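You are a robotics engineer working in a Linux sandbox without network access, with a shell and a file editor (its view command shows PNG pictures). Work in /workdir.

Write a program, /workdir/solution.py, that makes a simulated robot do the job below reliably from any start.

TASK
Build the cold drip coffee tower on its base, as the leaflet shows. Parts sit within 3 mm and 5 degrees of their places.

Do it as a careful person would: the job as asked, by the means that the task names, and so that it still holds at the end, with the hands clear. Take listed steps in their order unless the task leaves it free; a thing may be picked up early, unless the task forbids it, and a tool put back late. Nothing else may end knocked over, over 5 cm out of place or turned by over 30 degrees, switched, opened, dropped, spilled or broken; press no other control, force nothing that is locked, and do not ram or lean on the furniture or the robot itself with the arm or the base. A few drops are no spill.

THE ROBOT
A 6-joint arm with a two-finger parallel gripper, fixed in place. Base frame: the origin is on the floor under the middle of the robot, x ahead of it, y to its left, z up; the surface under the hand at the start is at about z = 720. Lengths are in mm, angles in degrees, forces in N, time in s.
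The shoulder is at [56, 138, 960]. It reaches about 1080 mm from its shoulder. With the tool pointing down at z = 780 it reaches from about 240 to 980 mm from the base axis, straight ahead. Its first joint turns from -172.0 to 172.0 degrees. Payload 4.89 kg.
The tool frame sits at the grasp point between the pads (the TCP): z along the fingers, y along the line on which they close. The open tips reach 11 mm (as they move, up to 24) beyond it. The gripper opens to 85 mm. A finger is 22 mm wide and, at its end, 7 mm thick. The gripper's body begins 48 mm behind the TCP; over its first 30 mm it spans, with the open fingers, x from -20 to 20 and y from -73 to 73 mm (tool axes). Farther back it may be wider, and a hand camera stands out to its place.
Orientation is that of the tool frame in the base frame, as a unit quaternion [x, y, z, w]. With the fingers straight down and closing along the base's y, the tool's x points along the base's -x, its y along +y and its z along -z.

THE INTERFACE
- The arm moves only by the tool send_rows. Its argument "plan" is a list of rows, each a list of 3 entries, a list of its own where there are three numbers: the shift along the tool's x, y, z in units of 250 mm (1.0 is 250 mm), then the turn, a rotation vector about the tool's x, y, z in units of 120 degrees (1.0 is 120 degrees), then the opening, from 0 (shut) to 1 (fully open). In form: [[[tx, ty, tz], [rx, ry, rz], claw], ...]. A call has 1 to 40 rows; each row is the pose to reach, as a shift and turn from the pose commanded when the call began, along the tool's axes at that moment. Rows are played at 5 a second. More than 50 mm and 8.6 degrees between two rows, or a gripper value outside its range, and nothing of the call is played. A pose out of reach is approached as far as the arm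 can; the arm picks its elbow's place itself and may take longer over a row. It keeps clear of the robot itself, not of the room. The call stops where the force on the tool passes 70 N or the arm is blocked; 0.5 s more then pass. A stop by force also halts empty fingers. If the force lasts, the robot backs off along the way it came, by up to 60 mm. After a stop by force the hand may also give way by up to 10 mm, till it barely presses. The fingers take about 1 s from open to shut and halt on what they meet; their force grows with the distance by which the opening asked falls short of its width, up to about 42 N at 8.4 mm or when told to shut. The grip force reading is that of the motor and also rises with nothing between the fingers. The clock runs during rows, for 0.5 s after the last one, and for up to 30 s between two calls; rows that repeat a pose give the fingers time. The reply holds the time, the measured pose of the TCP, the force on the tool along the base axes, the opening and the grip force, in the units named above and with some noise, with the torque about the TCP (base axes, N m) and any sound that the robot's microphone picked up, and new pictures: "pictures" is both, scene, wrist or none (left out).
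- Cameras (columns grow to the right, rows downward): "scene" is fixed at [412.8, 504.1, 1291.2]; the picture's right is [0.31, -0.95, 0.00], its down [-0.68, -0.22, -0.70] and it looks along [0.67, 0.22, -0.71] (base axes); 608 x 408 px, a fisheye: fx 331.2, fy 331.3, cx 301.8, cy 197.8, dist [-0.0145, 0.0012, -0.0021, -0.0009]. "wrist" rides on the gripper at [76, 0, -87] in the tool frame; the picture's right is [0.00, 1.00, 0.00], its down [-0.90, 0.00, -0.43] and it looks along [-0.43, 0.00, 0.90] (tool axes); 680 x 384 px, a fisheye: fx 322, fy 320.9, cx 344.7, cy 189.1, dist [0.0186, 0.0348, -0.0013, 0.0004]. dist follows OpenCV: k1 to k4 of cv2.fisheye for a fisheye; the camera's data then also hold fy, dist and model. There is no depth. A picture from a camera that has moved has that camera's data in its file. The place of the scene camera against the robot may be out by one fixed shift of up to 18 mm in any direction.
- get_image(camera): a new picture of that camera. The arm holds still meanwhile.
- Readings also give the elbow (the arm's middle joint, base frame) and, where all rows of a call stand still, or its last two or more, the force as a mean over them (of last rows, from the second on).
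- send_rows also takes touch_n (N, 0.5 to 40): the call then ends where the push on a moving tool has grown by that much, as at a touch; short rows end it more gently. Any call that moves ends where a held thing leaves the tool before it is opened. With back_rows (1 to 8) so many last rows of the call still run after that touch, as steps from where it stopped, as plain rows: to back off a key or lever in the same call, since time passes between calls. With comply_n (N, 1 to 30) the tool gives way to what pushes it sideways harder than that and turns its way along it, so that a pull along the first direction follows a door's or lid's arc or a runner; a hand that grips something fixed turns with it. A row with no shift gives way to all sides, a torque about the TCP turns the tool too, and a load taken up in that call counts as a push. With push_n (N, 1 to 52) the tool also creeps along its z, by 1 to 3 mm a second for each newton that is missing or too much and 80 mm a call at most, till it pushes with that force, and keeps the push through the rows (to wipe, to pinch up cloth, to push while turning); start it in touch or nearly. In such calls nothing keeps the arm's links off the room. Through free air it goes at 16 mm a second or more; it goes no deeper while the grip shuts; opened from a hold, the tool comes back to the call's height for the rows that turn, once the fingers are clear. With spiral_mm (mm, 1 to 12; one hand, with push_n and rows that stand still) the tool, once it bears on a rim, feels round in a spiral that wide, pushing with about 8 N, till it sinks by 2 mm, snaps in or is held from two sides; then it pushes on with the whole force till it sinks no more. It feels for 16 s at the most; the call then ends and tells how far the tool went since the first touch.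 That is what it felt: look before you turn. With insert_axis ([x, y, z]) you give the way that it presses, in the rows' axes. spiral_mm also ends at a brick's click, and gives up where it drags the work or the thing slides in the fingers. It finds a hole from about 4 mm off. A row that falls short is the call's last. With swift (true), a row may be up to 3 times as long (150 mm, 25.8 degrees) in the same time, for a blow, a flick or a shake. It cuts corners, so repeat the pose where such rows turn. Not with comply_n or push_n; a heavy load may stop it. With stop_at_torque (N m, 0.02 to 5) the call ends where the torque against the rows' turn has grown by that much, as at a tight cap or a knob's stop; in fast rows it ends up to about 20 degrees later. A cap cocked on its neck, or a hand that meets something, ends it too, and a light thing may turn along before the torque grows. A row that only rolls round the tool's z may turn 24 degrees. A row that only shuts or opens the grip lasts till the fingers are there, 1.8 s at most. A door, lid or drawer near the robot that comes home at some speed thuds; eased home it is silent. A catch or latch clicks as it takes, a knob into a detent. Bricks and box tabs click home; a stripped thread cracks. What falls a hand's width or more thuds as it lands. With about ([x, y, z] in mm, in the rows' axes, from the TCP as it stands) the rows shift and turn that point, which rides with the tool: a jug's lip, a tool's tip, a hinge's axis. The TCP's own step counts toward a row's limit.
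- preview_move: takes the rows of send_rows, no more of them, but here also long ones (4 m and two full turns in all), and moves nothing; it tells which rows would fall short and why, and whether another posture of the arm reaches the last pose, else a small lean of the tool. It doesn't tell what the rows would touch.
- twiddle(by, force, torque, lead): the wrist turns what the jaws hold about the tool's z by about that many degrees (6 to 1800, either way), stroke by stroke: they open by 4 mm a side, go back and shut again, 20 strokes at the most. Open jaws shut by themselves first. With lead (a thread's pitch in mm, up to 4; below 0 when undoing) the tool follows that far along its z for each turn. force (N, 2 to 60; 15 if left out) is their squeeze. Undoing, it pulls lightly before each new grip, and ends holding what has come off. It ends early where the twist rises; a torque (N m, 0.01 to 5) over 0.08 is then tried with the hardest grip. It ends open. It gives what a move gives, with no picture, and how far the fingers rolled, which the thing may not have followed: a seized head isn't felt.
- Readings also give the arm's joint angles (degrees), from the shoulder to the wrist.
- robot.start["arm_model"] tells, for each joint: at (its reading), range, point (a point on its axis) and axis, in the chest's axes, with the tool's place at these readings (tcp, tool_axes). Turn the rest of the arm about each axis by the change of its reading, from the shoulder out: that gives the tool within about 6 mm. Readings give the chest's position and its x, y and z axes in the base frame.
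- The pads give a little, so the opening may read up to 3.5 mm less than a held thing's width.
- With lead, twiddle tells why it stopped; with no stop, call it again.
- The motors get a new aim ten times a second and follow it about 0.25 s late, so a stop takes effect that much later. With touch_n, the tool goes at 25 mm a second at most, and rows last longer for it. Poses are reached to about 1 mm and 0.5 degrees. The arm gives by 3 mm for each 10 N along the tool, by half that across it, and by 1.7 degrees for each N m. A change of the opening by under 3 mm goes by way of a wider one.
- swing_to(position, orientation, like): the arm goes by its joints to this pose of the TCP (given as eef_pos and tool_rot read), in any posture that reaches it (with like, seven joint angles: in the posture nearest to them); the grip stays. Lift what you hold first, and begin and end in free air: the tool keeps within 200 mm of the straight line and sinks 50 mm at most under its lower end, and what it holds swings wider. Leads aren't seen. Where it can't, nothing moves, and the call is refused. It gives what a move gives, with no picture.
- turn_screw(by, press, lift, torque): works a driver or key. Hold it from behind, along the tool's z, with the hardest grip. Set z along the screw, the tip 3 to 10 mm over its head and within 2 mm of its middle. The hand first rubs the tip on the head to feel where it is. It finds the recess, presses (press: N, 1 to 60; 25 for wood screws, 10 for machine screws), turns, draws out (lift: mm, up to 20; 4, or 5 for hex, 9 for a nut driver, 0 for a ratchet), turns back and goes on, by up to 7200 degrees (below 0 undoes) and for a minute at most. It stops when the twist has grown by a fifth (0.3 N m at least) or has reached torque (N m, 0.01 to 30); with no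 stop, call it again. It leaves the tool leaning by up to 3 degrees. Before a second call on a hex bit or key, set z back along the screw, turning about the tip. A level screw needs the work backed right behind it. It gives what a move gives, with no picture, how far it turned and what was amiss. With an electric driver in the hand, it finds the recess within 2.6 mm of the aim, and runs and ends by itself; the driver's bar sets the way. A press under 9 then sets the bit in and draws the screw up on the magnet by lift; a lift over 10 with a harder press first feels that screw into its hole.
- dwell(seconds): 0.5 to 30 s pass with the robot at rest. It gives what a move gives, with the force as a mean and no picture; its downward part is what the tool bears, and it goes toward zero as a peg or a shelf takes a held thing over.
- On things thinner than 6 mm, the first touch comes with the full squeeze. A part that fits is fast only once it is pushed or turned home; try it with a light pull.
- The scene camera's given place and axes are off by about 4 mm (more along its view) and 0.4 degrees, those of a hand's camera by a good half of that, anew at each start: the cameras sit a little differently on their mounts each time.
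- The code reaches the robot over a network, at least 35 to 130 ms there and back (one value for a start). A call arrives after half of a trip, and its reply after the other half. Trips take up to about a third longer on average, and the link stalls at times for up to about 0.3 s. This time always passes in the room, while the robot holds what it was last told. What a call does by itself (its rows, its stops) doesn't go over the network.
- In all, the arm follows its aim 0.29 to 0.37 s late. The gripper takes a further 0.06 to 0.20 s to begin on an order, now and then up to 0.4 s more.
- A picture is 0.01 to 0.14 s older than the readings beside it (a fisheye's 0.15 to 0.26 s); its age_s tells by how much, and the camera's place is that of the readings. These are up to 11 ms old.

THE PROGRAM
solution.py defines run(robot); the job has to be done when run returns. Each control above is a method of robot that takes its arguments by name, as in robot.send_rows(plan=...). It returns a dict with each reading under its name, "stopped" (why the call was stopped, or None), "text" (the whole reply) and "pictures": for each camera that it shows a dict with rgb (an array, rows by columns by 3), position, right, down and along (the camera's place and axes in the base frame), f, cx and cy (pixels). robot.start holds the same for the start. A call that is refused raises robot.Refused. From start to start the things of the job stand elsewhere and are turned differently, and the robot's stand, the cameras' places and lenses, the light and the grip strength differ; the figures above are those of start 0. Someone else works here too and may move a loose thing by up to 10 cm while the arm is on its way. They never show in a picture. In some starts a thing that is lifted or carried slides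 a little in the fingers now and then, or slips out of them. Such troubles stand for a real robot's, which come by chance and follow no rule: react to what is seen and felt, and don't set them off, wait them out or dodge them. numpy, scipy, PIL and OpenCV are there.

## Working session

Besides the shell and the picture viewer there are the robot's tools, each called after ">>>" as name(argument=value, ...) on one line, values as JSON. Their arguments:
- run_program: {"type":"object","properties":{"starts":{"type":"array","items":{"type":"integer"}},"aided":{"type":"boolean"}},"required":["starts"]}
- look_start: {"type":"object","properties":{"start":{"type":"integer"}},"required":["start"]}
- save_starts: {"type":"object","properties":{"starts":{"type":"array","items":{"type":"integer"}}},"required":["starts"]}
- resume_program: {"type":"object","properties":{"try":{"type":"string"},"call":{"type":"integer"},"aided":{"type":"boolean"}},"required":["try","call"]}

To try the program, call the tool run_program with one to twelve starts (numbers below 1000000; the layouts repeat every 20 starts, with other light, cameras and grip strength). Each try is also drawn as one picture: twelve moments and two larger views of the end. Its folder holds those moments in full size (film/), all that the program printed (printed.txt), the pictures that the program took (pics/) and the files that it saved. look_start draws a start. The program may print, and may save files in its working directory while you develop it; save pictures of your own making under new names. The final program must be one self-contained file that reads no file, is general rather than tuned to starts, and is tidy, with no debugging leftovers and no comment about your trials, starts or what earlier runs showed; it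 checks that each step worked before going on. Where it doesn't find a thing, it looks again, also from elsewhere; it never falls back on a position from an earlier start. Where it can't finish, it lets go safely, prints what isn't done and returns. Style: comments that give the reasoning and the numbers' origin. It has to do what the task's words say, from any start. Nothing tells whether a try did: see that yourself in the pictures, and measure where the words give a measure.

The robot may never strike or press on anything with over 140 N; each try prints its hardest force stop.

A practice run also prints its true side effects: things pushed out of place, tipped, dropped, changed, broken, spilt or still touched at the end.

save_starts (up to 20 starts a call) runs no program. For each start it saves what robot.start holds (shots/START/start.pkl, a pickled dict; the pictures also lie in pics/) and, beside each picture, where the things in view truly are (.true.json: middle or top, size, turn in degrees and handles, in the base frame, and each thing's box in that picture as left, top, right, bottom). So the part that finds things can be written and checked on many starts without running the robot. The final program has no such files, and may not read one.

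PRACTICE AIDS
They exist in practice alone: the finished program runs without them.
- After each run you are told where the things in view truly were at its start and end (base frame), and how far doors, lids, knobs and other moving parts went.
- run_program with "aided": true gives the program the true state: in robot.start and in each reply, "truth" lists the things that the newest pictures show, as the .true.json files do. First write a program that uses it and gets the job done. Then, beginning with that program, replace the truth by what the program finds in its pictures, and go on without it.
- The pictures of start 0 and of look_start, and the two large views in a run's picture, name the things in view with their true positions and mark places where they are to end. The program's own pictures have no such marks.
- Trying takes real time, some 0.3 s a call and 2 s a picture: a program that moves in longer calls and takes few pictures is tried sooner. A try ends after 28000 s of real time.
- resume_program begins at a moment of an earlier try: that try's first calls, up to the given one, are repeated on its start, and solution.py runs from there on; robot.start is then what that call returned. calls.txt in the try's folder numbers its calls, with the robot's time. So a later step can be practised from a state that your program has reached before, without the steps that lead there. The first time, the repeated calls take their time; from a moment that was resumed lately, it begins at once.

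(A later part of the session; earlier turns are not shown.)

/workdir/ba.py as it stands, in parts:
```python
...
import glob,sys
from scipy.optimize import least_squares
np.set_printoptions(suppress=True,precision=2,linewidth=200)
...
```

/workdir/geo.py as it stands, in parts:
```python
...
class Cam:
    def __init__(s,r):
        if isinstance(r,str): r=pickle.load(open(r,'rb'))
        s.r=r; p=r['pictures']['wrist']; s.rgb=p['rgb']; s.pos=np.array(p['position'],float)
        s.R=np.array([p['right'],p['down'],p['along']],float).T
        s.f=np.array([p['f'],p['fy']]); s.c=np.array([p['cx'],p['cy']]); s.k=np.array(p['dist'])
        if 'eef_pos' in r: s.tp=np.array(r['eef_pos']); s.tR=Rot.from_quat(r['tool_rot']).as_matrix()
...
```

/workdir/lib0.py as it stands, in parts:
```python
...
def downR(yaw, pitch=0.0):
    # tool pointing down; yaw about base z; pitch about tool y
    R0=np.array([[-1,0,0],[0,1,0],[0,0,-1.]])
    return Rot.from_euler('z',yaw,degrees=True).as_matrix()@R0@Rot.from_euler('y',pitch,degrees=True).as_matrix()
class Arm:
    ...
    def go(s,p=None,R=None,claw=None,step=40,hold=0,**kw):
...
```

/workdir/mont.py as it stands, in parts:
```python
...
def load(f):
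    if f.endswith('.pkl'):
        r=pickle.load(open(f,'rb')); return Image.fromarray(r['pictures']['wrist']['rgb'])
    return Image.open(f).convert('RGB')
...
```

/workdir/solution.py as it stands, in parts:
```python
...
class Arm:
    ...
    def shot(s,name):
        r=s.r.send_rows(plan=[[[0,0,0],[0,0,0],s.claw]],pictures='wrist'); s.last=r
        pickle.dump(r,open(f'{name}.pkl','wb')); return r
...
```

>>> run_program(starts=[26,27,28,29,32,34,35,36], aided=true)

```text
start 26: the program ran to its end; ended at 48 s after 30 calls; force stops 0; side effects: none; picture: runs/007_start26/film.png
truly, at the start (base frame, mm): tower base middle [442.0, 223.0, 737.0], turned 44.0 degrees; pale post middle [318.0, 508.0, 786.0], turned -59.0 degrees; pale post middle [390.0, 490.0, 786.0], turned -59.0 degrees; pale post middle [408.0, 561.0, 786.0], turned -59.0 degrees; pale post middle [479.0, 543.0, 786.0], turned -59.0 degrees; holed deck middle [652.0, 522.0, 737.0], turned -45.0 degrees; dark post middle [345.0, 463.0, 786.0], turned -59.0 degrees; dark post middle [363.0, 534.0, 786.0], turned -59.0 degrees; dark post middle [434.0, 516.0, 786.0], turned -59.0 degrees; dark post middle [453.0, 587.0, 786.0], turned -59.0 degrees; holed deck middle [762.0, 412.0, 737.0], turned -45.0 degrees; catch glass middle [701.0, 291.0, 753.0], turned 93.0 degrees; cork ring middle [626.0, 191.0, 727.0], turned -17.0 degrees; coffee chamber middle [570.0, 113.0, 758.0], turned 49.0 degrees; drip spreader middle [581.0, 722.0, 740.0], turned 145.0 degrees; water reservoir middle [598.0, 351.0, 757.0], turned 0.0 degrees
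truly, at the end (base frame, mm): tower base middle [442.0, 223.0, 737.0], turned 44.0 degrees; pale post middle [318.0, 508.0, 786.0], turned -59.0 degrees; pale post middle [390.0, 490.0, 786.0], turned -59.0 degrees; pale post middle [408.0, 561.0, 786.0], turned -59.0 degrees; pale post middle [479.0, 543.0, 786.0], turned -59.0 degrees; holed deck middle [652.0, 522.0, 737.0], turned -45.0 degrees; dark post middle [345.0, 463.0, 786.0], turned -59.0 degrees; dark post middle [363.0, 534.0, 786.0], turned -59.0 degrees; dark post middle [434.0, 516.0, 786.0], turned -59.0 degrees; dark post middle [453.0, 587.0, 786.0], turned -59.0 degrees; holed deck middle [762.0, 412.0, 737.0], turned -45.0 degrees; catch glass middle [701.0, 291.0, 753.0], turned 93.0 degrees; cork ring middle [626.0, 191.0, 727.0], turned -17.0 degrees; coffee chamber middle [570.0, 113.0, 758.0], turned 49.0 degrees; drip spreader middle [581.0, 722.0, 740.0], turned 145.0 degrees; water reservoir middle [598.0, 351.0, 757.0], turned 0.0 degrees

start 27: the program ran to its end; ended at 45 s after 30 calls; force stops 0; side effects: none; picture: runs/007_start27/film.png
truly, at the start (base frame, mm): tower base middle [536.0, 287.0, 737.0], turned -41.0 degrees; pale post middle [220.0, 356.0, 786.0], turned -35.0 degrees; pale post middle [292.0, 369.0, 786.0], turned -35.0 degrees; pale post middle [279.0, 441.0, 786.0], turned -35.0 degrees; pale post middle [351.0, 454.0, 786.0], turned -35.0 degrees; holed deck middle [533.0, 489.0, 737.0], turned -44.0 degrees; dark post middle [263.0, 326.0, 786.0], turned -35.0 degrees; dark post middle [249.0, 399.0, 786.0], turned -35.0 degrees; dark post middle [322.0, 412.0, 786.0], turned -35.0 degrees; dark post middle [309.0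, 484.0, 786.0], turned -35.0 degrees; holed deck middle [645.0, 380.0, 737.0], turned -44.0 degrees; catch glass middle [701.0, 62.0, 753.0], turned -17.0 degrees; cork ring middle [741.0, 279.0, 727.0], turned -152.0 degrees; coffee chamber middle [463.0, 134.0, 758.0], turned -2.0 degrees; drip spreader middle [338.0, 197.0, 740.0], turned 132.0 degrees; water reservoir middle [634.0, 140.0, 757.0], turned 30.0 degrees
truly, at the end (base frame, mm): tower base middle [536.0, 287.0, 737.0], turned -41.0 degrees; pale post middle [220.0, 356.0, 786.0], turned -35.0 degrees; pale post middle [292.0, 369.0, 786.0], turned -35.0 degrees; pale post middle [279.0, 441.0, 786.0], turned -35.0 degrees; pale post middle [351.0, 454.0, 786.0], turned -35.0 degrees; holed deck middle [533.0, 489.0, 737.0], turned -44.0 degrees; dark post middle [263.0, 326.0, 786.0], turned -35.0 degrees; dark post middle [249.0, 399.0, 786.0], turned -35.0 degrees; dark post middle [322.0, 412.0, 786.0], turned -35.0 degrees; dark post middle [309.0, 484.0, 786.0], turned -35.0 degrees; holed deck middle [645.0, 380.0, 737.0], turned -44.0 degrees; catch glass middle [701.0, 62.0, 753.0], turned -17.0 degrees; cork ring middle [741.0, 279.0, 727.0], turned -152.0 degrees; coffee chamber middle [463.0, 134.0, 758.0], turned -2.0 degrees; drip spreader middle [338.0, 197.0, 740.0], turned 132.0 degrees; water reservoir middle [634.0, 140.0, 757.0], turned 30.0 degrees

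start 28: the program ran to its end; ended at 51 s after 30 calls; force stops 0; side effects: none; picture: runs/007_start28/film.png
truly, at the start (base frame, mm): tower base middle [420.0, 309.0, 737.0], turned -51.0 degrees; pale post middle [227.0, 390.0, 786.0], turned -29.0 degrees; pale post middle [298.0, 410.0, 786.0], turned -29.0 degrees; pale post middle [278.0, 481.0, 786.0], turned -29.0 degrees; pale post middle [349.0, 501.0, 786.0], turned -29.0 degrees; holed deck middle [511.0, 451.0, 737.0], turned -45.0 degrees; dark post middle [272.0, 365.0, 786.0], turned -29.0 degrees; dark post middle [252.0, 436.0, 786.0], turned -29.0 degrees; dark post middle [323.0, 455.0, 786.0], turned -29.0 degrees; dark post middle [303.0, 526.0, 786.0], turned -29.0 degrees; holed deck middle [621.0, 341.0, 737.0], turned -45.0 degrees; catch glass middle [530.0, 215.0, 753.0], turned 77.0 degrees; cork ring middle [651.0, 168.0, 727.0], turned -98.0 degrees; coffee chamber middle [319.0, 146.0, 758.0], turned 116.0 degrees; drip spreader middle [253.0, 263.0, 740.0], turned 147.0 degrees; water reservoir middle [490.0, 102.0, 757.0], turned -120.0 degrees
truly, at the end (base frame, mm): tower base middle [420.0, 309.0, 737.0], turned -51.0 degrees; pale post middle [227.0, 390.0, 786.0], turned -29.0 degrees; pale post middle [298.0, 410.0, 786.0], turned -29.0 degrees; pale post middle [278.0, 481.0, 786.0], turned -29.0 degrees; pale post middle [349.0, 501.0, 786.0], turned -29.0 degrees; holed deck middle [511.0, 451.0, 737.0], turned -45.0 degrees; dark post middle [272.0, 365.0, 786.0], turned -29.0 degrees; dark post middle [252.0, 436.0, 786.0], turned -29.0 degrees; dark post middle [323.0, 455.0, 786.0], turned -29.0 degrees; dark post middle [303.0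, 526.0, 786.0], turned -29.0 degrees; holed deck middle [621.0, 341.0, 737.0], turned -45.0 degrees; catch glass middle [530.0, 215.0, 753.0], turned 77.0 degrees; cork ring middle [651.0, 168.0, 727.0], turned -98.0 degrees; coffee chamber middle [319.0, 146.0, 758.0], turned 116.0 degrees; drip spreader middle [253.0, 263.0, 740.0], turned 147.0 degrees; water reservoir middle [490.0, 102.0, 757.0], turned -120.0 degrees

start 29: the program ran to its end; ended at 47 s after 30 calls; force stops 0; side effects: none; picture: runs/007_start29/film.png
truly, at the start (base frame, mm): tower base middle [577.0, 294.0, 737.0], turned 43.0 degrees; pale post middle [339.0, 460.0, 786.0], turned -42.0 degrees; pale post middle [412.0, 464.0, 786.0], turned -42.0 degrees; pale post middle [408.0, 537.0, 786.0], turned -42.0 degrees; pale post middle [482.0, 541.0, 786.0], turned -42.0 degrees; holed deck middle [617.0, 486.0, 737.0], turned -45.0 degrees; dark post middle [377.0, 425.0, 786.0], turned -42.0 degrees; dark post middle [373.0, 499.0, 786.0], turned -42.0 degrees; dark post middle [447.0, 502.0, 786.0], turned -42.0 degrees; dark post middle [443.0, 576.0, 786.0], turned -42.0 degrees; holed deck middle [727.0, 376.0, 737.0], turned -45.0 degrees; catch glass middle [595.0, 47.0, 753.0], turned -17.0 degrees; cork ring middle [710.0, 113.0, 727.0], turned -25.0 degrees; coffee chamber middle [411.0, 212.0, 758.0], turned 87.0 degrees; drip spreader middle [423.0, 362.0, 740.0], turned 170.0 degrees; water reservoir middle [683.0, 218.0, 757.0], turned 53.0 degrees
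truly, at the end (base frame, mm): tower base middle [577.0, 294.0, 737.0], turned 43.0 degrees; pale post middle [339.0, 460.0, 786.0], turned -42.0 degrees; pale post middle [412.0, 464.0, 786.0], turned -42.0 degrees; pale post middle [408.0, 537.0, 786.0], turned -42.0 degrees; pale post middle [482.0, 541.0, 786.0], turned -42.0 degrees; holed deck middle [617.0, 486.0, 737.0], turned -45.0 degrees; dark post middle [377.0, 425.0, 786.0], turned -42.0 degrees; dark post middle [373.0, 499.0, 786.0], turned -42.0 degrees; dark post middle [447.0, 502.0, 786.0], turned -42.0 degrees; dark post middle [443.0, 576.0, 786.0], turned -42.0 degrees; holed deck middle [727.0, 376.0, 737.0], turned -45.0 degrees; catch glass middle [595.0, 47.0, 753.0], turned -17.0 degrees; cork ring middle [710.0, 113.0, 727.0], turned -25.0 degrees; coffee chamber middle [411.0, 212.0, 758.0], turned 87.0 degrees; drip spreader middle [423.0, 362.0, 740.0], turned 170.0 degrees; water reservoir middle [683.0, 218.0, 757.0], turned 53.0 degrees

start 32: the program ran to its end; ended at 52 s after 30 calls; force stops 0; side effects: none; picture: runs/007_start32/film.png
truly, at the start (base frame, mm): tower base middle [518.0, 76.0, 737.0], turned 47.0 degrees; pale post middle [442.0, 387.0, 786.0], turned -57.0 degrees; pale post middle [514.0, 372.0, 786.0], turned -57.0 degrees; pale post middle [529.0, 444.0, 786.0], turned -57.0 degrees; pale post middle [601.0, 430.0, 786.0], turned -57.0 degrees; holed deck middle [723.0, 380.0, 737.0], turned -45.0 degrees; dark post middle [471.0, 344.0, 786.0], turned -57.0 degrees; dark post middle [485.0, 416.0, 786.0], turned -57.0 degrees; dark post middle [557.0, 401.0, 786.0], turned -57.0 degrees; dark post middle [572.0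, 473.0, 786.0], turned -57.0 degrees; holed deck middle [833.0, 270.0, 737.0], turned -45.0 degrees; catch glass middle [742.0, 111.0, 753.0], turned 1.0 degrees; cork ring middle [722.0, -65.0, 727.0], turned -29.0 degrees; coffee chamber middle [396.0, 228.0, 758.0], turned 112.0 degrees; drip spreader middle [561.0, 245.0, 740.0], turned -60.0 degrees; water reservoir middle [678.0, 204.0, 757.0], turned -58.0 degrees
truly, at the end (base frame, mm): tower base middle [518.0, 76.0, 737.0], turned 47.0 degrees; pale post middle [442.0, 387.0, 786.0], turned -57.0 degrees; pale post middle [514.0, 372.0, 786.0], turned -57.0 degrees; pale post middle [529.0, 444.0, 786.0], turned -57.0 degrees; pale post middle [601.0, 430.0, 786.0], turned -57.0 degrees; holed deck middle [723.0, 380.0, 737.0], turned -45.0 degrees; dark post middle [471.0, 344.0, 786.0], turned -57.0 degrees; dark post middle [485.0, 416.0, 786.0], turned -57.0 degrees; dark post middle [557.0, 401.0, 786.0], turned -57.0 degrees; dark post middle [572.0, 473.0, 786.0], turned -57.0 degrees; holed deck middle [833.0, 270.0, 737.0], turned -45.0 degrees; catch glass middle [742.0, 111.0, 753.0], turned 1.0 degrees; cork ring middle [722.0, -65.0, 727.0], turned -29.0 degrees; coffee chamber middle [396.0, 228.0, 758.0], turned 112.0 degrees; drip spreader middle [561.0, 245.0, 740.0], turned -60.0 degrees; water reservoir middle [678.0, 204.0, 757.0], turned -58.0 degrees

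start 34: the program ran to its end; ended at 49 s after 30 calls; force stops 0; side effects: none; picture: runs/007_start34/film.png
truly, at the start (base frame, mm): tower base middle [685.0, 314.0, 737.0], turned 9.0 degrees; pale post middle [478.0, 492.0, 786.0], turned -42.0 degrees; pale post middle [552.0, 496.0, 786.0], turned -42.0 degrees; pale post middle [548.0, 570.0, 786.0], turned -42.0 degrees; pale post middle [621.0, 574.0, 786.0], turned -42.0 degrees; holed deck middle [723.0, 522.0, 737.0], turned -45.0 degrees; dark post middle [517.0, 457.0, 786.0], turned -42.0 degrees; dark post middle [513.0, 531.0, 786.0], turned -42.0 degrees; dark post middle [586.0, 535.0, 786.0], turned -42.0 degrees; dark post middle [582.0, 608.0, 786.0], turned -42.0 degrees; holed deck middle [833.0, 412.0, 737.0], turned -45.0 degrees; catch glass middle [896.0, 256.0, 753.0], turned 170.0 degrees; cork ring middle [628.0, 50.0, 727.0], turned -60.0 degrees; coffee chamber middle [406.0, 407.0, 758.0], turned -57.0 degrees; drip spreader middle [482.0, 351.0, 740.0], turned -166.0 degrees; water reservoir middle [793.0, 208.0, 757.0], turned 115.0 degrees
truly, at the end (base frame, mm): tower base middle [685.0, 314.0, 737.0], turned 9.0 degrees; pale post middle [478.0, 492.0, 786.0], turned -42.0 degrees; pale post middle [552.0, 496.0, 786.0], turned -42.0 degrees; pale post middle [548.0, 570.0, 786.0], turned -42.0 degrees; pale post middle [621.0, 574.0, 786.0], turned -42.0 degrees; holed deck middle [723.0, 522.0, 737.0], turned -45.0 degrees; dark post middle [517.0, 457.0, 786.0], turned -42.0 degrees; dark post middle [513.0, 531.0, 786.0], turned -42.0 degrees; dark post middle [586.0, 535.0, 786.0], turned -42.0 degrees; dark post middle [582.0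, 608.0, 786.0], turned -42.0 degrees; holed deck middle [833.0, 412.0, 737.0], turned -45.0 degrees; catch glass middle [896.0, 256.0, 753.0], turned 170.0 degrees; cork ring middle [628.0, 50.0, 727.0], turned -60.0 degrees; coffee chamber middle [406.0, 407.0, 758.0], turned -57.0 degrees; drip spreader middle [482.0, 351.0, 740.0], turned -166.0 degrees; water reservoir middle [793.0, 208.0, 757.0], turned 115.0 degrees

start 35: the program ran to its end; ended at 48 s after 30 calls; force stops 0; side effects: none; picture: runs/007_start35/film.png
truly, at the start (base frame, mm): tower base middle [764.0, 273.0, 737.0], turned 147.0 degrees; pale post middle [514.0, 453.0, 786.0], turned -47.0 degrees; pale post middle [587.0, 451.0, 786.0], turned -47.0 degrees; pale post middle [590.0, 524.0, 786.0], turned -47.0 degrees; pale post middle [663.0, 522.0, 786.0], turned -47.0 degrees; holed deck middle [793.0, 451.0, 737.0], turned -45.0 degrees; dark post middle [549.0, 415.0, 786.0], turned -47.0 degrees; dark post middle [552.0, 489.0, 786.0], turned -47.0 degrees; dark post middle [625.0, 486.0, 786.0], turned -47.0 degrees; dark post middle [628.0, 560.0, 786.0], turned -47.0 degrees; holed deck middle [904.0, 341.0, 737.0], turned -45.0 degrees; catch glass middle [566.0, 254.0, 753.0], turned -154.0 degrees; cork ring middle [803.0, 46.0, 727.0], turned -173.0 degrees; coffee chamber middle [462.0, 314.0, 758.0], turned -69.0 degrees; drip spreader middle [658.0, 396.0, 740.0], turned -89.0 degrees; water reservoir middle [673.0, 112.0, 757.0], turned -147.0 degrees
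truly, at the end (base frame, mm): tower base middle [764.0, 273.0, 737.0], turned 147.0 degrees; pale post middle [514.0, 453.0, 786.0], turned -47.0 degrees; pale post middle [587.0, 451.0, 786.0], turned -47.0 degrees; pale post middle [590.0, 524.0, 786.0], turned -47.0 degrees; pale post middle [663.0, 522.0, 786.0], turned -47.0 degrees; holed deck middle [793.0, 451.0, 737.0], turned -45.0 degrees; dark post middle [549.0, 415.0, 786.0], turned -47.0 degrees; dark post middle [552.0, 489.0, 786.0], turned -47.0 degrees; dark post middle [625.0, 486.0, 786.0], turned -47.0 degrees; dark post middle [628.0, 560.0, 786.0], turned -47.0 degrees; holed deck middle [904.0, 341.0, 737.0], turned -45.0 degrees; catch glass middle [566.0, 254.0, 753.0], turned -154.0 degrees; cork ring middle [803.0, 46.0, 727.0], turned -173.0 degrees; coffee chamber middle [462.0, 314.0, 758.0], turned -69.0 degrees; drip spreader middle [658.0, 396.0, 740.0], turned -89.0 degrees; water reservoir middle [673.0, 112.0, 757.0], turned -147.0 degrees

start 36: the program ran to its end; ended at 53 s after 30 calls; force stops 0; side effects: none; picture: runs/007_start36/film.png
truly, at the start (base frame, mm): tower base middle [720.0, 321.0, 737.0], turned -48.0 degrees; pale post middle [452.0, 342.0, 786.0], turned -41.0 degrees; pale post middle [526.0, 348.0, 786.0], turned -41.0 degrees; pale post middle [520.0, 421.0, 786.0], turned -41.0 degrees; pale post middle [593.0, 427.0, 786.0], turned -41.0 degrees; holed deck middle [779.0, 458.0, 737.0], turned -45.0 degrees; dark post middle [492.0, 308.0, 786.0], turned -41.0 degrees; dark post middle [486.0, 381.0, 786.0], turned -41.0 degrees; dark post middle [559.0, 387.0, 786.0], turned -41.0 degrees; dark post middle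 [554.0, 461.0, 786.0], turned -41.0 degrees; holed deck middle [890.0, 348.0, 737.0], turned -45.0 degrees; catch glass middle [712.0, 83.0, 753.0], turned -37.0 degrees; cork ring middle [824.0, 12.0, 727.0], turned 115.0 degrees; coffee chamber middle [667.0, 165.0, 758.0], turned -137.0 degrees; drip spreader middle [604.0, 268.0, 740.0], turned -25.0 degrees; water reservoir middle [982.0, 206.0, 757.0], turned 9.0 degrees
truly, at the end (base frame, mm): tower base middle [720.0, 321.0, 737.0], turned -48.0 degrees; pale post middle [452.0, 342.0, 786.0], turned -41.0 degrees; pale post middle [526.0, 348.0, 786.0], turned -41.0 degrees; pale post middle [520.0, 421.0, 786.0], turned -41.0 degrees; pale post middle [593.0, 427.0, 786.0], turned -41.0 degrees; holed deck middle [779.0, 458.0, 737.0], turned -45.0 degrees; dark post middle [492.0, 308.0, 786.0], turned -41.0 degrees; dark post middle [486.0, 381.0, 786.0], turned -41.0 degrees; dark post middle [559.0, 387.0, 786.0], turned -41.0 degrees; dark post middle [554.0, 461.0, 786.0], turned -41.0 degrees; holed deck middle [890.0, 348.0, 737.0], turned -45.0 degrees; catch glass middle [712.0, 83.0, 753.0], turned -37.0 degrees; cork ring middle [824.0, 12.0, 727.0], turned 115.0 degrees; coffee chamber middle [667.0, 165.0, 758.0], turned -137.0 degrees; drip spreader middle [604.0, 268.0, 740.0], turned -25.0 degrees; water reservoir middle [982.0, 206.0, 757.0], turned 9.0 degrees
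```

```bash
cd /workdir; paste runs/007_start26/motion.txt runs/007_start27/motion.txt runs/007_start28/motion.txt
```

```text
0 [ 0.   0.  -0.9] [ 0.1 -0.2 -0.4]	0 [ 1.6  0.1 -0.3] [-0.2 -0.2 -0.1]	0 [0.1 0.5 0.9] [-0.1 -0.4 -0.3]
1 [ 0.3 -0.1  0.1] [ 0.1 -0.2  0.1]	1 [-0.4 -0.5  0.1] [0.2 0.1 0.5]	1 [-0.1 -0.4 -0.1] [0.2 0.2 0.2]
2 [ 0.3 -0.1  0. ] [0.2 0.3 0.1]	2 [-0.5  0.6 -0.2] [-0.5  0.4 -0.3]	2 [-0.1 -0.4 -0.1] [0.2 0.2 0.2]
3 [-0.4 -0.6  0.3] [-0.3 -0.1  0.1]	3 [0.6 0.6 0. ] [ 0.3 -0.2 -0.1]	3 [ 0.1  0.7 -0.1] [-0.2 -0.3 -0.3]
0 [-0.2  1.  -0.2] [0.2 0.1 0.1]	0 [ 0.6 -1.6  0.4] [-0.   0.1  0.5]	0 [ 2.1 -1.2 -1.5] [-0.2  0.2  0.1]
1 [-0.4 -0.5  1. ] [ 0.2  0.1 -0. ]	1 [-0.6 -0.3 -0.9] [ 0.1  0.1 -0.1]	1 [-1.   0.   0.3] [-0.1  0.1  0.1]
2 [0.3 0.3 0.1] [-0.3  0.2 -0. ]	2 [0.3 0.7 0.3] [ 0.1  0.1 -0.1]	2 [ 0.  -0.3  0.3] [ 0.3 -0.2  0.1]
3 [ 0.1  0.  -0.7] [-0.  -0.4  0.1]	3 [ 0.  -0.4  0. ] [-0.2 -0.6 -0.2]	3 [-0.6  0.3  0.1] [ 0.   0.  -0.4]
0 [ 0.7 -0.5 -0.3] [0.1 0.3 0.1]	0 [ 0.2 -0.4 -0.1] [ 0.1  0.1 -0.2]	0 [-0.4  1.1  0.5] [0.  0.  0.2]
1 [-0.1  0.3 -0.6] [ 0.1 -0.2 -0.5]	1 [ 0.2  0.5 -0.2] [0.1 0.1 0.5]	1 [ 0.  -0.2 -0.8] [0.  0.  0.2]
2 [-0.4  0.   0.6] [0.  0.4 0.2]	2 [-1.  -0.4 -0.3] [-0.   0.1 -0.3]	2 [ 0.  -0.2  0.2] [ 0.   0.  -0.3]
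3 [-0.4  0.1  0.6] [-0.1 -0.3  0.2]	3 [0.4 0.5 0.6] [ 0.1  0.1 -0.1]	3 [ 0.  -0.2  0.2] [0.  0.  0.2]
z [ 0.2  0.1 -0.2]	z [-0.2  0.1  0.5]	z [ 0.1  0.  -0.2]
z [-0.1  0.  -0.2]	z [ 0.1 -0.1 -0.1]	z [-0.1 -0.1 -0.1]
z [ 0.4 -0.1  0.2]	z [-0.2  0.   0.9]	z [0.4 0.  0. ]
z [ 0.1 -0.1 -0.1]	z [0.  0.  0.4]	z [ 0.2  0.1 -0.3]
z [ 0.2  0.  -0.3]	z [ 0.  -0.1  0.1]	z [ 0.2  0.1 -0.8]
z [ 0.1  0.  -0.4]	z [ 0.1 -0.3 -0.8]	z [ 0.2  0.  -0.6]
z [ 0.3  0.  -0.3]	z [ 0.  -0.1 -0.1]	z [-0.1 -0.1  0.2]
z [ 0.4  0.2 -0.2]	z [ 0.3  0.  -0.3]	z [ 0.2 -0.1 -0.3]
```

```bash
cd /workdir; cat lib0.py > solution.py; cat >> solution.py <<'E'
def run(robot):
    a=Arm(robot); a.go([560,240,930],downR(30),hold=1); L=[]
    def do(tag,t,rv,n=1,**kw):
        r=robot.send_rows(plan=[[list(np.array(t)*k/n/250),list(np.array(rv)*k/n/120),1] for k in range(1,n+1)],**kw)
        L.append((tag,t,rv,r['eef_pos'],r['tool_rot'],r['t']))
    for k in range(5): do('zero',[0,0,0],[0,0,0])
    for m in (0.1,0.25,0.5,1,3):
        for k in range(10): do(f'x{m}',[m*(1 if k%4<2 else -1),0,0],[0,0,0])
    for k in range(10): do('xy',[.5*(1 if k%4<2 else -1),.5*(1 if k%2 else -1),0],[0,0,0])
    for k in range(10): do('z20',[0,0,20*(1 if k%4<2 else -1)],[0,0,0],4)
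    for k in range(8): do('z20t',[0,0,20*(1 if k%4<2 else -1)],[0,0,0],4,touch_n=5)
    for k in range(8): do('z80',[0,0,80*(1 if k%2 else -1)],[0,0,0],4)
    for k in range(8): do('xz',[.4*(1 if k%2 else -1),0,10*(1 if k%4<2 else -1)],[0,0,0],2)
    for k in range(8): do('ry',[0,0,0],[0,.3*(1 if k%4<2 else -1),0])
    for k in range(8): do('rz',[0,0,0],[0,0,.5*(1 if k%4<2 else -1)])
    pickle.dump(L,open('m.pkl','wb'))
E
```

```text
(no output)
```

>>> run_program(starts=[1])

```text
start 1: the program ran to its end; ended at 128 s after 116 calls; force stops 0; side effects: none; picture: runs/008_start1/film.png
truly, at the start (base frame, mm): tower base middle [541.0, 278.0, 737.0], turned -42.0 degrees; pale post middle [275.0, 303.0, 786.0], turned -50.0 degrees; pale post middle [348.0, 296.0, 786.0], turned -50.0 degrees; pale post middle [355.0, 369.0, 786.0], turned -50.0 degrees; pale post middle [429.0, 362.0, 786.0], turned -50.0 degrees; holed deck middle [617.0, 416.0, 737.0], turned -45.0 degrees; dark post middle [308.0, 263.0, 786.0], turned -50.0 degrees; dark post middle [315.0, 336.0, 786.0], turned -50.0 degrees; dark post middle [388.0, 329.0, 786.0], turned -50.0 degrees; dark post middle [395.0, 402.0, 786.0], turned -50.0 degrees; holed deck middle [727.0, 305.0, 737.0], turned -45.0 degrees; catch glass middle [552.0, 91.0, 753.0], turned 47.0 degrees; cork ring middle [658.0, 45.0, 727.0], turned 125.0 degrees; coffee chamber middle [489.0, 141.0, 758.0], turned 24.0 degrees; drip spreader middle [294.0, 412.0, 740.0], turned 144.0 degrees; water reservoir middle [623.0, 178.0, 757.0], turned 128.0 degrees
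truly, at the end (base frame, mm): tower base middle [541.0, 278.0, 737.0], turned -42.0 degrees; pale post middle [275.0, 303.0, 786.0], turned -50.0 degrees; pale post middle [348.0, 296.0, 786.0], turned -50.0 degrees; pale post middle [355.0, 369.0, 786.0], turned -50.0 degrees; pale post middle [429.0, 362.0, 786.0], turned -50.0 degrees; holed deck middle [617.0, 416.0, 737.0], turned -45.0 degrees; dark post middle [308.0, 263.0, 786.0], turned -50.0 degrees; dark post middle [315.0, 336.0, 786.0], turned -50.0 degrees; dark post middle [388.0, 329.0, 786.0], turned -50.0 degrees; dark post middle [395.0, 402.0, 786.0], turned -50.0 degrees; holed deck middle [727.0, 305.0, 737.0], turned -45.0 degrees; catch glass middle [552.0, 91.0, 753.0], turned 47.0 degrees; cork ring middle [658.0, 45.0, 727.0], turned 125.0 degrees; coffee chamber middle [489.0, 141.0, 758.0], turned 24.0 degrees; drip spreader middle [294.0, 412.0, 740.0], turned 144.0 degrees; water reservoir middle [623.0, 178.0, 757.0], turned 128.0 degrees
```

```bash
cd /workdir; python3 - <<'E'
import pickle,numpy as np
from scipy.spatial.transform import Rotation as Rot
np.set_printoptions(suppress=True,precision=2,linewidth=220)
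L=pickle.load(open('runs/008_start1/m.pkl','rb'))
p=np.array(L[0][3]); R=Rot.from_quat(L[0][4]); G={}
for tag,t,rv,pp,q,tt in L:
    p=p+R.apply(t); R=R*Rot.from_rotvec(rv,degrees=True)
    G.setdefault(tag,[]).append(np.r_[R.inv().apply(pp-p),(R.inv()*Rot.from_quat(q)).as_rotvec(degrees=True)])
for k,v in G.items():
    v=np.array(v); print(f'{k:6}','mean',v.mean(0),'sd',v.std(0),' x:',v[:,0])
E
```

```text
zero   mean [0. 0. 0. 0. 0. 0.] sd [0. 0. 0. 0. 0. 0.]  x: [0. 0. 0. 0. 0.]
x0.1   mean [ 0.08 -0.23  0.6   0.    0.    0.  ] sd [0.25 0.33 0.6  0.   0.   0.  ]  x: [-0.1  -0.2  -0.1   0.   -0.1   0.34  0.44  0.54  0.04 -0.06]
x0.25  mean [-0.15 -0.55  1.16  0.    0.    0.  ] sd [0.37 0.22 0.13 0.   0.   0.  ]  x: [-0.31 -0.13  0.02  0.27  0.02 -0.92 -0.58 -0.33  0.35  0.1 ]
x0.5   mean [-0.38 -0.52  1.11  0.    0.    0.  ] sd [0.33 0.2  0.03 0.   0.   0.  ]  x: [-0.4  -0.9  -0.4   0.1  -0.4  -0.9  -0.4   0.1  -0.4  -0.14]
x1     mean [-0.91 -0.22  1.51  0.    0.    0.  ] sd [0.35 0.37 0.56 0.   0.   0.  ]  x: [-0.71 -1.05 -0.97 -0.61 -0.59 -0.9  -0.87 -0.87 -1.87 -0.69]
x3     mean [-0.53 -0.77  0.95  0.    0.    0.  ] sd [0.35 0.31 0.39 0.   0.   0.  ]  x: [-1.04 -0.93 -0.01 -0.35 -0.93 -0.59 -0.48 -0.06 -0.21 -0.69]
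xy     mean [-0.7  -0.14  1.08  0.    0.    0.  ] sd [0.37 0.29 0.4  0.   0.   0.  ]  x: [-1.06 -0.52 -0.02 -0.56 -0.96 -0.41 -0.66 -1.27 -1.13 -0.42]
z20    mean [-0.73 -0.46  0.97  0.    0.    0.  ] sd [0.43 0.45 0.41 0.   0.   0.  ]  x: [-1.28 -1.13 -0.7  -0.63 -1.35 -0.82 -0.61 -0.68 -0.14  0.03]
z20t   mean [-0.52 -0.55  0.98  0.    0.    0.  ] sd [0.34 0.45 0.35 0.   0.   0.  ]  x: [-0.17 -0.43 -0.74 -0.06 -1.18 -0.29 -0.57 -0.69]
z80    mean [-0.22 -0.19  1.3   0.12 -0.16 -0.  ] sd [1.08 0.66 0.69 0.1  0.06 0.  ]  x: [ 0.12 -0.58  0.57 -1.12 -2.04 -0.83  1.66  0.49]
xz     mean [-0.18 -0.47  0.71  0.17 -0.19 -0.  ] sd [0.37 0.49 0.2  0.   0.   0.  ]  x: [ 0.05 -0.24  0.11  0.5  -0.78 -0.53 -0.32 -0.24]
ry     mean [-0.66 -0.28  0.93  0.27  0.01  0.  ] sd [0.06 0.12 0.53 0.   0.21 0.  ]  x: [-0.68 -0.79 -0.66 -0.65 -0.66 -0.66 -0.66 -0.57]
rz     mean [-0.6  -0.38  1.02  0.45 -0.12  0.  ] sd [0.19 0.16 0.27 0.06 0.01 0.03]  x: [-0.48 -0.7  -0.69 -0.69 -0.69 -0.7  -0.74 -0.13]
```

```bash
mkdir -p /workdir/src; cd /workdir
cat > src/a_head.py <<'E'
"""Build the cold drip tower, in the leaflet's order, with the wrist camera and touch.

Lengths are in mm and angles in degrees. A pose is a 4x4 matrix in the base frame.
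A part's own frame has its origin in the middle of its foot and z up its axis.
"""
import cv2
import numpy as np
from scipy.optimize import least_squares
from scipy.spatial.transform import Rotation

UP = np.array([0.0, 0.0, 1.0])


# ---------------------------------------------------------------- poses

def turn(axis, degrees):
    """Rotation matrix about 'x', 'y' or 'z'."""
    return Rotation.from_euler(axis, degrees, degrees=True).as_matrix()


def spin(vector):
    """Rotation matrix of a rotation vector."""
    return Rotation.from_rotvec(vector, degrees=True).as_matrix()


def rotvec(matrix):
    return Rotation.from_matrix(matrix[:3, :3]).as_rotvec(degrees=True)


def pose(position=(0, 0, 0), rotation=np.eye(3)):
    matrix = np.eye(4)
    matrix[:3, :3], matrix[:3, 3] = rotation, position
    return matrix


def inverse(matrix):
    return pose(-matrix[:3, :3].T @ matrix[:3, 3], matrix[:3, :3].T)


def apply(matrix, points):
    return np.asarray(points, float) @ matrix[:3, :3].T + matrix[:3, 3]


def shifted(matrix, shift):
    """The same pose, moved along the base's axes."""
    return pose(matrix[:3, 3] + shift, matrix[:3, :3])


def unit(vector):
    return vector / (np.linalg.norm(vector, axis=-1, keepdims=True) + 1e-9)


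def heading(vector):
    return np.degrees(np.arctan2(vector[1], vector[0]))


def angle_between(a, b):
    return np.degrees(np.arccos(np.clip(unit(a) @ unit(b), -1, 1)))


def wrap(degrees, period=360):
    return (degrees + period / 2) % period - period / 2


def apart(a, b):
    """Distance between two poses, seen from above."""
    return np.linalg.norm(a[:2, 3] - b[:2, 3])


def down(yaw, pitch=0):
    """Tool axes with the fingers down. The camera looks toward yaw; a pitch below 0
    leans the fingers that way too."""
    return turn('z', yaw) @ np.diag([-1.0, 1.0, -1.0]) @ turn('y', pitch)

E
cat > src/c_vision.py <<'E'

# ---------------------------------------------------------------- the wrist camera

def tip_reach(width):
    """How far the fingertips stand beyond the TCP (measured by touching the table)."""
    return np.interp(width, [0, 10, 25, 40, 55, 70, 85], [23.8, 24.2, 23.8, 22.5, 19.8, 16.1, 11.1])


def reading_pose(reply):
    return pose(reply['eef_pos'], Rotation.from_quat(reply['tool_rot']).as_matrix())


def camera_pose(picture):
    axes = np.array([picture['right'], picture['down'], picture['along']], float).T
    return pose(picture['position'], Rotation.from_matrix(axes).as_matrix())


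class Mount:
    """Where the camera sits on the tool: as given, and as calibrated."""

    def __init__(self, start):
        self.given = inverse(reading_pose(start)) @ camera_pose(start['pictures']['wrist'])
        self.correct(np.zeros(6))

    def correct(self, error):
        self.error = np.array(error)
        self.pose = pose(self.given[:3, 3] + error[:3], spin(error[3:]) @ self.given[:3, :3])


class View:
    """A wrist picture with the tool's pose at that moment."""

    def __init__(self, reply, mount):
        picture = reply['pictures']['wrist']
        self.mount = mount
        self.focal = np.array([picture['f'], picture['fy']])
        self.centre = np.array([picture['cx'], picture['cy']])
        self.dist = picture['dist']
        # The picture's axes carry one digit more than the tool's quaternion.
        axes = camera_pose(picture)[:3, :3] @ mount.given[:3, :3].T
        self.tool = pose(reply['eef_pos'], axes)
        self.image = cv2.GaussianBlur(picture['rgb'].astype(np.float32), (0, 0), 0.7)
        self.free = np.zeros(self.image.shape[:2], np.float32)
        self.free[5:-5, 5:-5] = 1
        self.free[cv2.dilate((picture['rgb'].max(2) == 0).astype(np.uint8), np.ones((9, 9))) > 0] = 0
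        self.hide_fingers(reply['width'])

    @property
    def camera(self):
        return self.tool @ self.mount.pose

    def project(self, points):
        """Pixels of points in the base frame (OpenCV's fisheye model)."""
        camera = self.camera
        q = (points - camera[:3, 3]) @ camera[:3, :3]
        side = np.hypot(q[..., 0], q[..., 1]) + 1e-9
        theta = np.minimum(np.arctan2(side, q[..., 2]), 1.4)  # far outside the picture already
        bent = theta * (1 + theta ** 2 * np.polyval(self.dist[::-1], theta ** 2))
        return q[..., :2] * (bent / side)[..., None] * self.focal + self.centre

    def hide(self, corners):
        """Leave out the part of the picture that the convex hull of these points covers."""
        corners = np.asarray(corners, float)
        between = (corners[:, None] + corners[None]).reshape(-1, 3) / 2  # the lens bends edges
        hull = cv2.convexHull(np.round(self.project(between)).astype(np.int32))
        cv2.fillConvexPoly(self.free, hull, 0)
        cv2.polylines(self.free, [hull], True, 0, 7)

    def hide_fingers(self, width):
        tip, pad = tip_reach(width), width / 2
        sections = ([(11, pad, tip - 2), (11, pad + 7, tip - 2), (11, pad + 12, tip - 11),
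                     (11, pad + 12, tip - 45), (11, pad, tip - 45)],
                    [(14, pad, tip - 39), (14, pad + 33, tip - 43), (18, 5, -68), (18, 76, -68)])
        for side in (1, -1):
            for section in sections:
                self.hide(apply(self.tool, [(x * s, y * side, z) for x, y, z in section for s in (1, -1)]))

    def sample(self, pixels, layer=None):
        pixels = pixels.astype(np.float32)
        layer = self.image if layer is None else layer
        return cv2.remap(layer, pixels[..., 0], pixels[..., 1], cv2.INTER_LINEAR)

    def sees(self, points):
        return self.sample(self.project(points)[None], self.free)[0] > 0.99

    def colours(self, points):
        """RGB at those of the points that are in sight."""
        return self.sample(self.project(points)[None])[0][self.sees(points)]


# ---------------------------------------------------------------- finding outlines

EDGE = 2.5  # grey levels per pixel that count as half an edge; grain and wood stay below it


def edge_field(views, xs, ys, z):
    """Edges of all views, drawn on the level plane at z as strength * exp(2i * direction).
    Edges that truly lie at this height fall on each other; all others scatter."""
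    total = np.zeros((len(ys), len(xs)), np.complex64)
    seen = np.zeros(total.shape, np.float32)
    step = xs[1] - xs[0]
    coarse = np.stack(np.meshgrid(xs[::4], ys[::4], z), -1)[:, :, 0]
    grid = np.meshgrid(np.arange(len(xs), dtype=np.float32) / 4, np.arange(len(ys), dtype=np.float32) / 4)
    for view in views:
        # The mapping is smooth, so every fourth cell is projected and the rest filled in.
        pixels = cv2.remap(view.project(coarse).astype(np.float32), *grid, cv2.INTER_LINEAR)
        distance = np.linalg.norm(coarse - view.camera[:3, 3], axis=-1).astype(np.float32)
        per_mm = view.focal[0] / cv2.remap(distance, *grid, cv2.INTER_LINEAR, borderMode=cv2.BORDER_REPLICATE)
        flat = view.sample(pixels)
        gx, gy = (cv2.Sobel(flat, -1, a, 1 - a, scale=1 / 8) for a in (1, 0))
        xx, yy, xy = (gx * gx).mean(2), (gy * gy).mean(2), (gx * gy).mean(2)
        weight = cv2.erode(view.sample(pixels, view.free), np.ones((3, 3))) * np.minimum(per_mm, 1) ** 2
        weight[-4:] = weight[:, -4:] = 0
        total += weight * (xx - yy + 2j * xy) / (xx + yy + (EDGE * np.minimum(per_mm * step, 1.5)) ** 2)
        seen += weight
    return total / (seen + 0.4)  # one distant view alone is weak evidence


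def match_map(views, outline, window, step, z, yaws=(0,)):
    """How well an upright outline with its foot at height z fits at each place in the window
    (x0, y0, x1, y1). Gives the score and the best yaw for each cell, and the cells' x and y."""
    points, tangents = outline.level_edges()
    rim = np.hypot(points[:, 0], points[:, 1]).max() + 5 * step
    xs, ys = (window[k] - rim + step * np.arange(cv2.getOptimalDFTSize(int((window[k + 2] - window[k] + 2 * rim) / step)))
              for k in (0, 1))
    spectra = {h: fft2(edge_field(views, xs, ys, z + h)) for h in np.unique(points[:, 2])}
    best, best_yaw = np.full((len(ys), len(xs)), -1.0, np.float32), np.zeros((len(ys), len(xs)))
    for yaw in yaws:
        cells = (points @ turn('z', yaw).T)[:, :2] / step
        phase = -np.exp(2j * np.radians(heading(tangents.T) + yaw))
        product = 0
        for h, spectrum in spectra.items():
            kernel, here = np.zeros(best.shape, np.complex64), points[:, 2] == h
            for corner in ((0, 0), (0, 1), (1, 0), (1, 1)):
                cell = np.floor(cells[here]).astype(int) + corner
                share = (1 - np.abs(cells[here] - cell)).prod(1)
                np.add.at(kernel, (cell[:, 1], cell[:, 0]), share * phase[here])
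            product = product + spectrum * np.conj(fft2(kernel))
        score = ifft2(product).real / len(points)
        best_yaw[score > best] = yaw
        best = np.maximum(best, score)
    in_x, in_y = (xs >= window[0]) & (xs <= window[2]), (ys >= window[1]) & (ys <= window[3])
    return best[in_y][:, in_x], best_yaw[in_y][:, in_x], xs[in_x], ys[in_y]


def matches(views, outline, window, step, z, yaws=(0,), count=1):
    """The best places for an outline, as (score, pose), at least 25 mm apart."""
    score, yaw, xs, ys = match_map(views, outline, window, step, z, yaws)
    found = []
    for _ in range(count):
        row, col = np.unravel_index(score.argmax(), score.shape)
        found.append((float(score[row, col]), pose((xs[col], ys[row], z), turn('z', yaw[row, col]))))
        score[np.hypot(xs[None] - xs[col], ys[:, None] - ys[row]) < 25] = -1
    return found
E
cat > src/b_parts.py <<'E'

class Outline:
    def __init__(self):
        self.points, self.tangents = np.zeros((0, 3)), np.zeros((0, 3))
    def add(self, p, t):
        self.points, self.tangents = np.vstack([self.points, p]), np.vstack([self.tangents, t]); return self
    def ring(self, r, z, x=0, y=0, n=None):
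        n = n or int(max(12, r * 2.2))
        a = np.arange(n) * 2 * np.pi / n
        return self.add(np.c_[x + r * np.cos(a), y + r * np.sin(a), 0 * a + z], np.c_[-np.sin(a), np.cos(a), 0 * a])
    def line(self, p, q, n):
        p, q = np.array(p, float), np.array(q, float)
        return self.add(p + (q - p) * ((np.arange(n) + .5) / n)[:, None], np.tile(unit(q - p), (n, 1)))
    def rect(self, x, y, z, n=16):
        c = [(x, y, z), (-x, y, z), (-x, -y, z), (x, -y, z)]
        for k in range(4): self.line(c[k], c[(k + 1) % 4], n)
        return self
    def level_edges(self): return self.points, self.tangents
E
sed -i 's/^from scipy.optimize/from scipy.fft import fft2, ifft2\nfrom scipy.optimize/' src/a_head.py
cat src/a_head.py src/b_parts.py src/c_vision.py > lib.py
cat > dims.py <<'E'
from lib import *
import pickle
np.set_printoptions(suppress=True,precision=2,linewidth=200)
L=lambda f:pickle.load(open(f,'rb'))
st=L('shots/0/start.pkl'); m=Mount(st)
m.pose=pose(np.array([76.2,1.63,-84.16]),spin([-.37,-.3,.12])@Rotation.from_euler('xyz',[-25.46,.02,90],degrees=True).as_matrix()); m.given[:3,:3]=Rotation.from_euler('xyz',[-25.46,.02,90],degrees=True).as_matrix()
import glob
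def rz(views,c,rs,zs):
    a=np.arange(120)*np.pi/60; u=np.c_[np.cos(a),np.sin(a),0*a]; S=np.zeros((len(zs),len(rs)))
    for v in views:
        for i,z in enumerate(zs):
            P=np.array([c[0],c[1],719.65+z])+rs[:,None,None]*u
            uv=v.project(P); t=unit(v.project(P+np.c_[-u[:,1],u[:,0],0*a]*.2)-uv); n=np.stack([t[...,1],-t[...,0]],-1)
            g=((v.sample(uv+n*.5)-v.sample(uv-n*.5))**2).mean(-1); h=((v.sample(uv+t*.5)-v.sample(uv-t*.5))**2).mean(-1)
            S[i]+=((g-h)/(g+h+36)*v.sample(uv,v.free)).mean(1)
    return S/len(views)
if __name__=='__main__':
    R='runs/004_start0/'; C=sorted(glob.glob('runs/003_start0/c??.pkl'))
    from scipy.ndimage import maximum_filter
    for name,fs,c,r0,z0 in [('res',[R+'res0.pkl',R+'res1.pkl',R+'glass1.pkl',R+'lid1.pkl'],(652,153),31,74),('cham',[R+'cham0.pkl',R+'cham1.pkl',R+'lid0.pkl'],(423,340),23,48),('glass',[R+'glass0.pkl',R+'glass1.pkl',R+'cork0.pkl'],(859,235),28.5,66),('cork',[R+'cork0.pkl',R+'cork1.pkl']+C[:4],(732,255),29.5,15),('spr',[R+'spr0.pkl',R+'spr1.pkl']+C[:4],(562,492),22,2),('base',C+[R+'base1.pkl'],(628,375),29.5,21),('lid',[C[i] for i in (2,4,7,8,9,10)],(481,241),30,12)]:
        vs=[View(L(f),m) for f in fs]
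        best=max(((rz(vs,(c[0]+dx,c[1]+dy),np.arange(r0-2,r0+2.1,.5),np.arange(z0-2,z0+2.1,1)).max(),dx,dy) for dx in np.arange(-2,2.6,.5) for dy in np.arange(-2.5,2.1,.5)))
        cc=(c[0]+best[1],c[1]+best[2]); rs=np.arange(2,36,.2); zs=np.arange(-2,80,.5); S=rz(vs,cc,rs,zs)
        pk=np.argwhere((S==maximum_filter(S,(9,7)))&(S>.12)); pk=sorted(pk,key=lambda k:-S[k[0],k[1]])[:8]
        print(name,cc,' '.join(f'r{rs[k[1]]:.1f}z{zs[k[0]]:.1f}:{S[k[0],k[1]]:.2f}' for k in pk))
E
time python3 dims.py
```

```text
res (np.float64(652.0), np.float64(153.0)) r5.8z17.5:0.49 r28.0z17.0:0.44 r28.2z74.5:0.42 r30.4z74.5:0.34 r5.2z38.0:0.34 r4.6z57.0:0.30 r30.8z14.0:0.28 r29.0z12.0:0.28
cham (np.float64(423.0), np.float64(340.0)) r22.8z49.5:0.70 r25.6z76.5:0.58 r23.4z76.5:0.48 r26.0z24.5:0.45 r26.8z18.5:0.43 r19.6z72.0:0.41 r18.6z79.0:0.39 r23.6z41.5:0.39
glass (np.float64(858.5), np.float64(234.5)) r25.4z6.0:0.66 r25.6z66.5:0.61 r27.0z65.0:0.57 r27.8z2.0:0.56 r27.8z11.0:0.41 r25.6z17.5:0.29 r28.6z53.5:0.24 r2.8z42.5:0.24
cork (np.float64(732.5), np.float64(255.0)) r29.2z15.0:0.64 r11.0z14.5:0.64 r32.0z-1.0:0.36 r34.8z7.0:0.29 r27.6z-2.0:0.23 r6.0z7.5:0.22 r9.2z38.5:0.22 r25.6z-2.0:0.21
spr (np.float64(562.5), np.float64(491.5)) r21.8z3.0:0.66 r3.6z39.5:0.57 r4.6z3.0:0.48 r4.2z25.0:0.25 r5.4z24.5:0.22 r5.8z18.5:0.19 r3.4z62.5:0.17 r18.8z28.5:0.17
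base (np.float64(628.5), np.float64(375.0)) r30.0z20.5:0.77 r28.4z16.5:0.52 r27.6z21.5:0.47 r24.8z20.0:0.25 r25.6z12.0:0.23 r19.6z61.0:0.20 r17.4z69.5:0.19 r16.0z74.5:0.19
lid (np.float64(479.5), np.float64(243.0)) r3.2z25.5:0.48 r33.4z8.5:0.38 r35.8z5.0:0.35 r13.6z28.0:0.30 r29.0z10.0:0.29 r8.4z20.5:0.28 r28.6z1.5:0.27 r17.0z24.5:0.25
real	1m16.239s
user	1m15.559s
sys	0m0.665s
```

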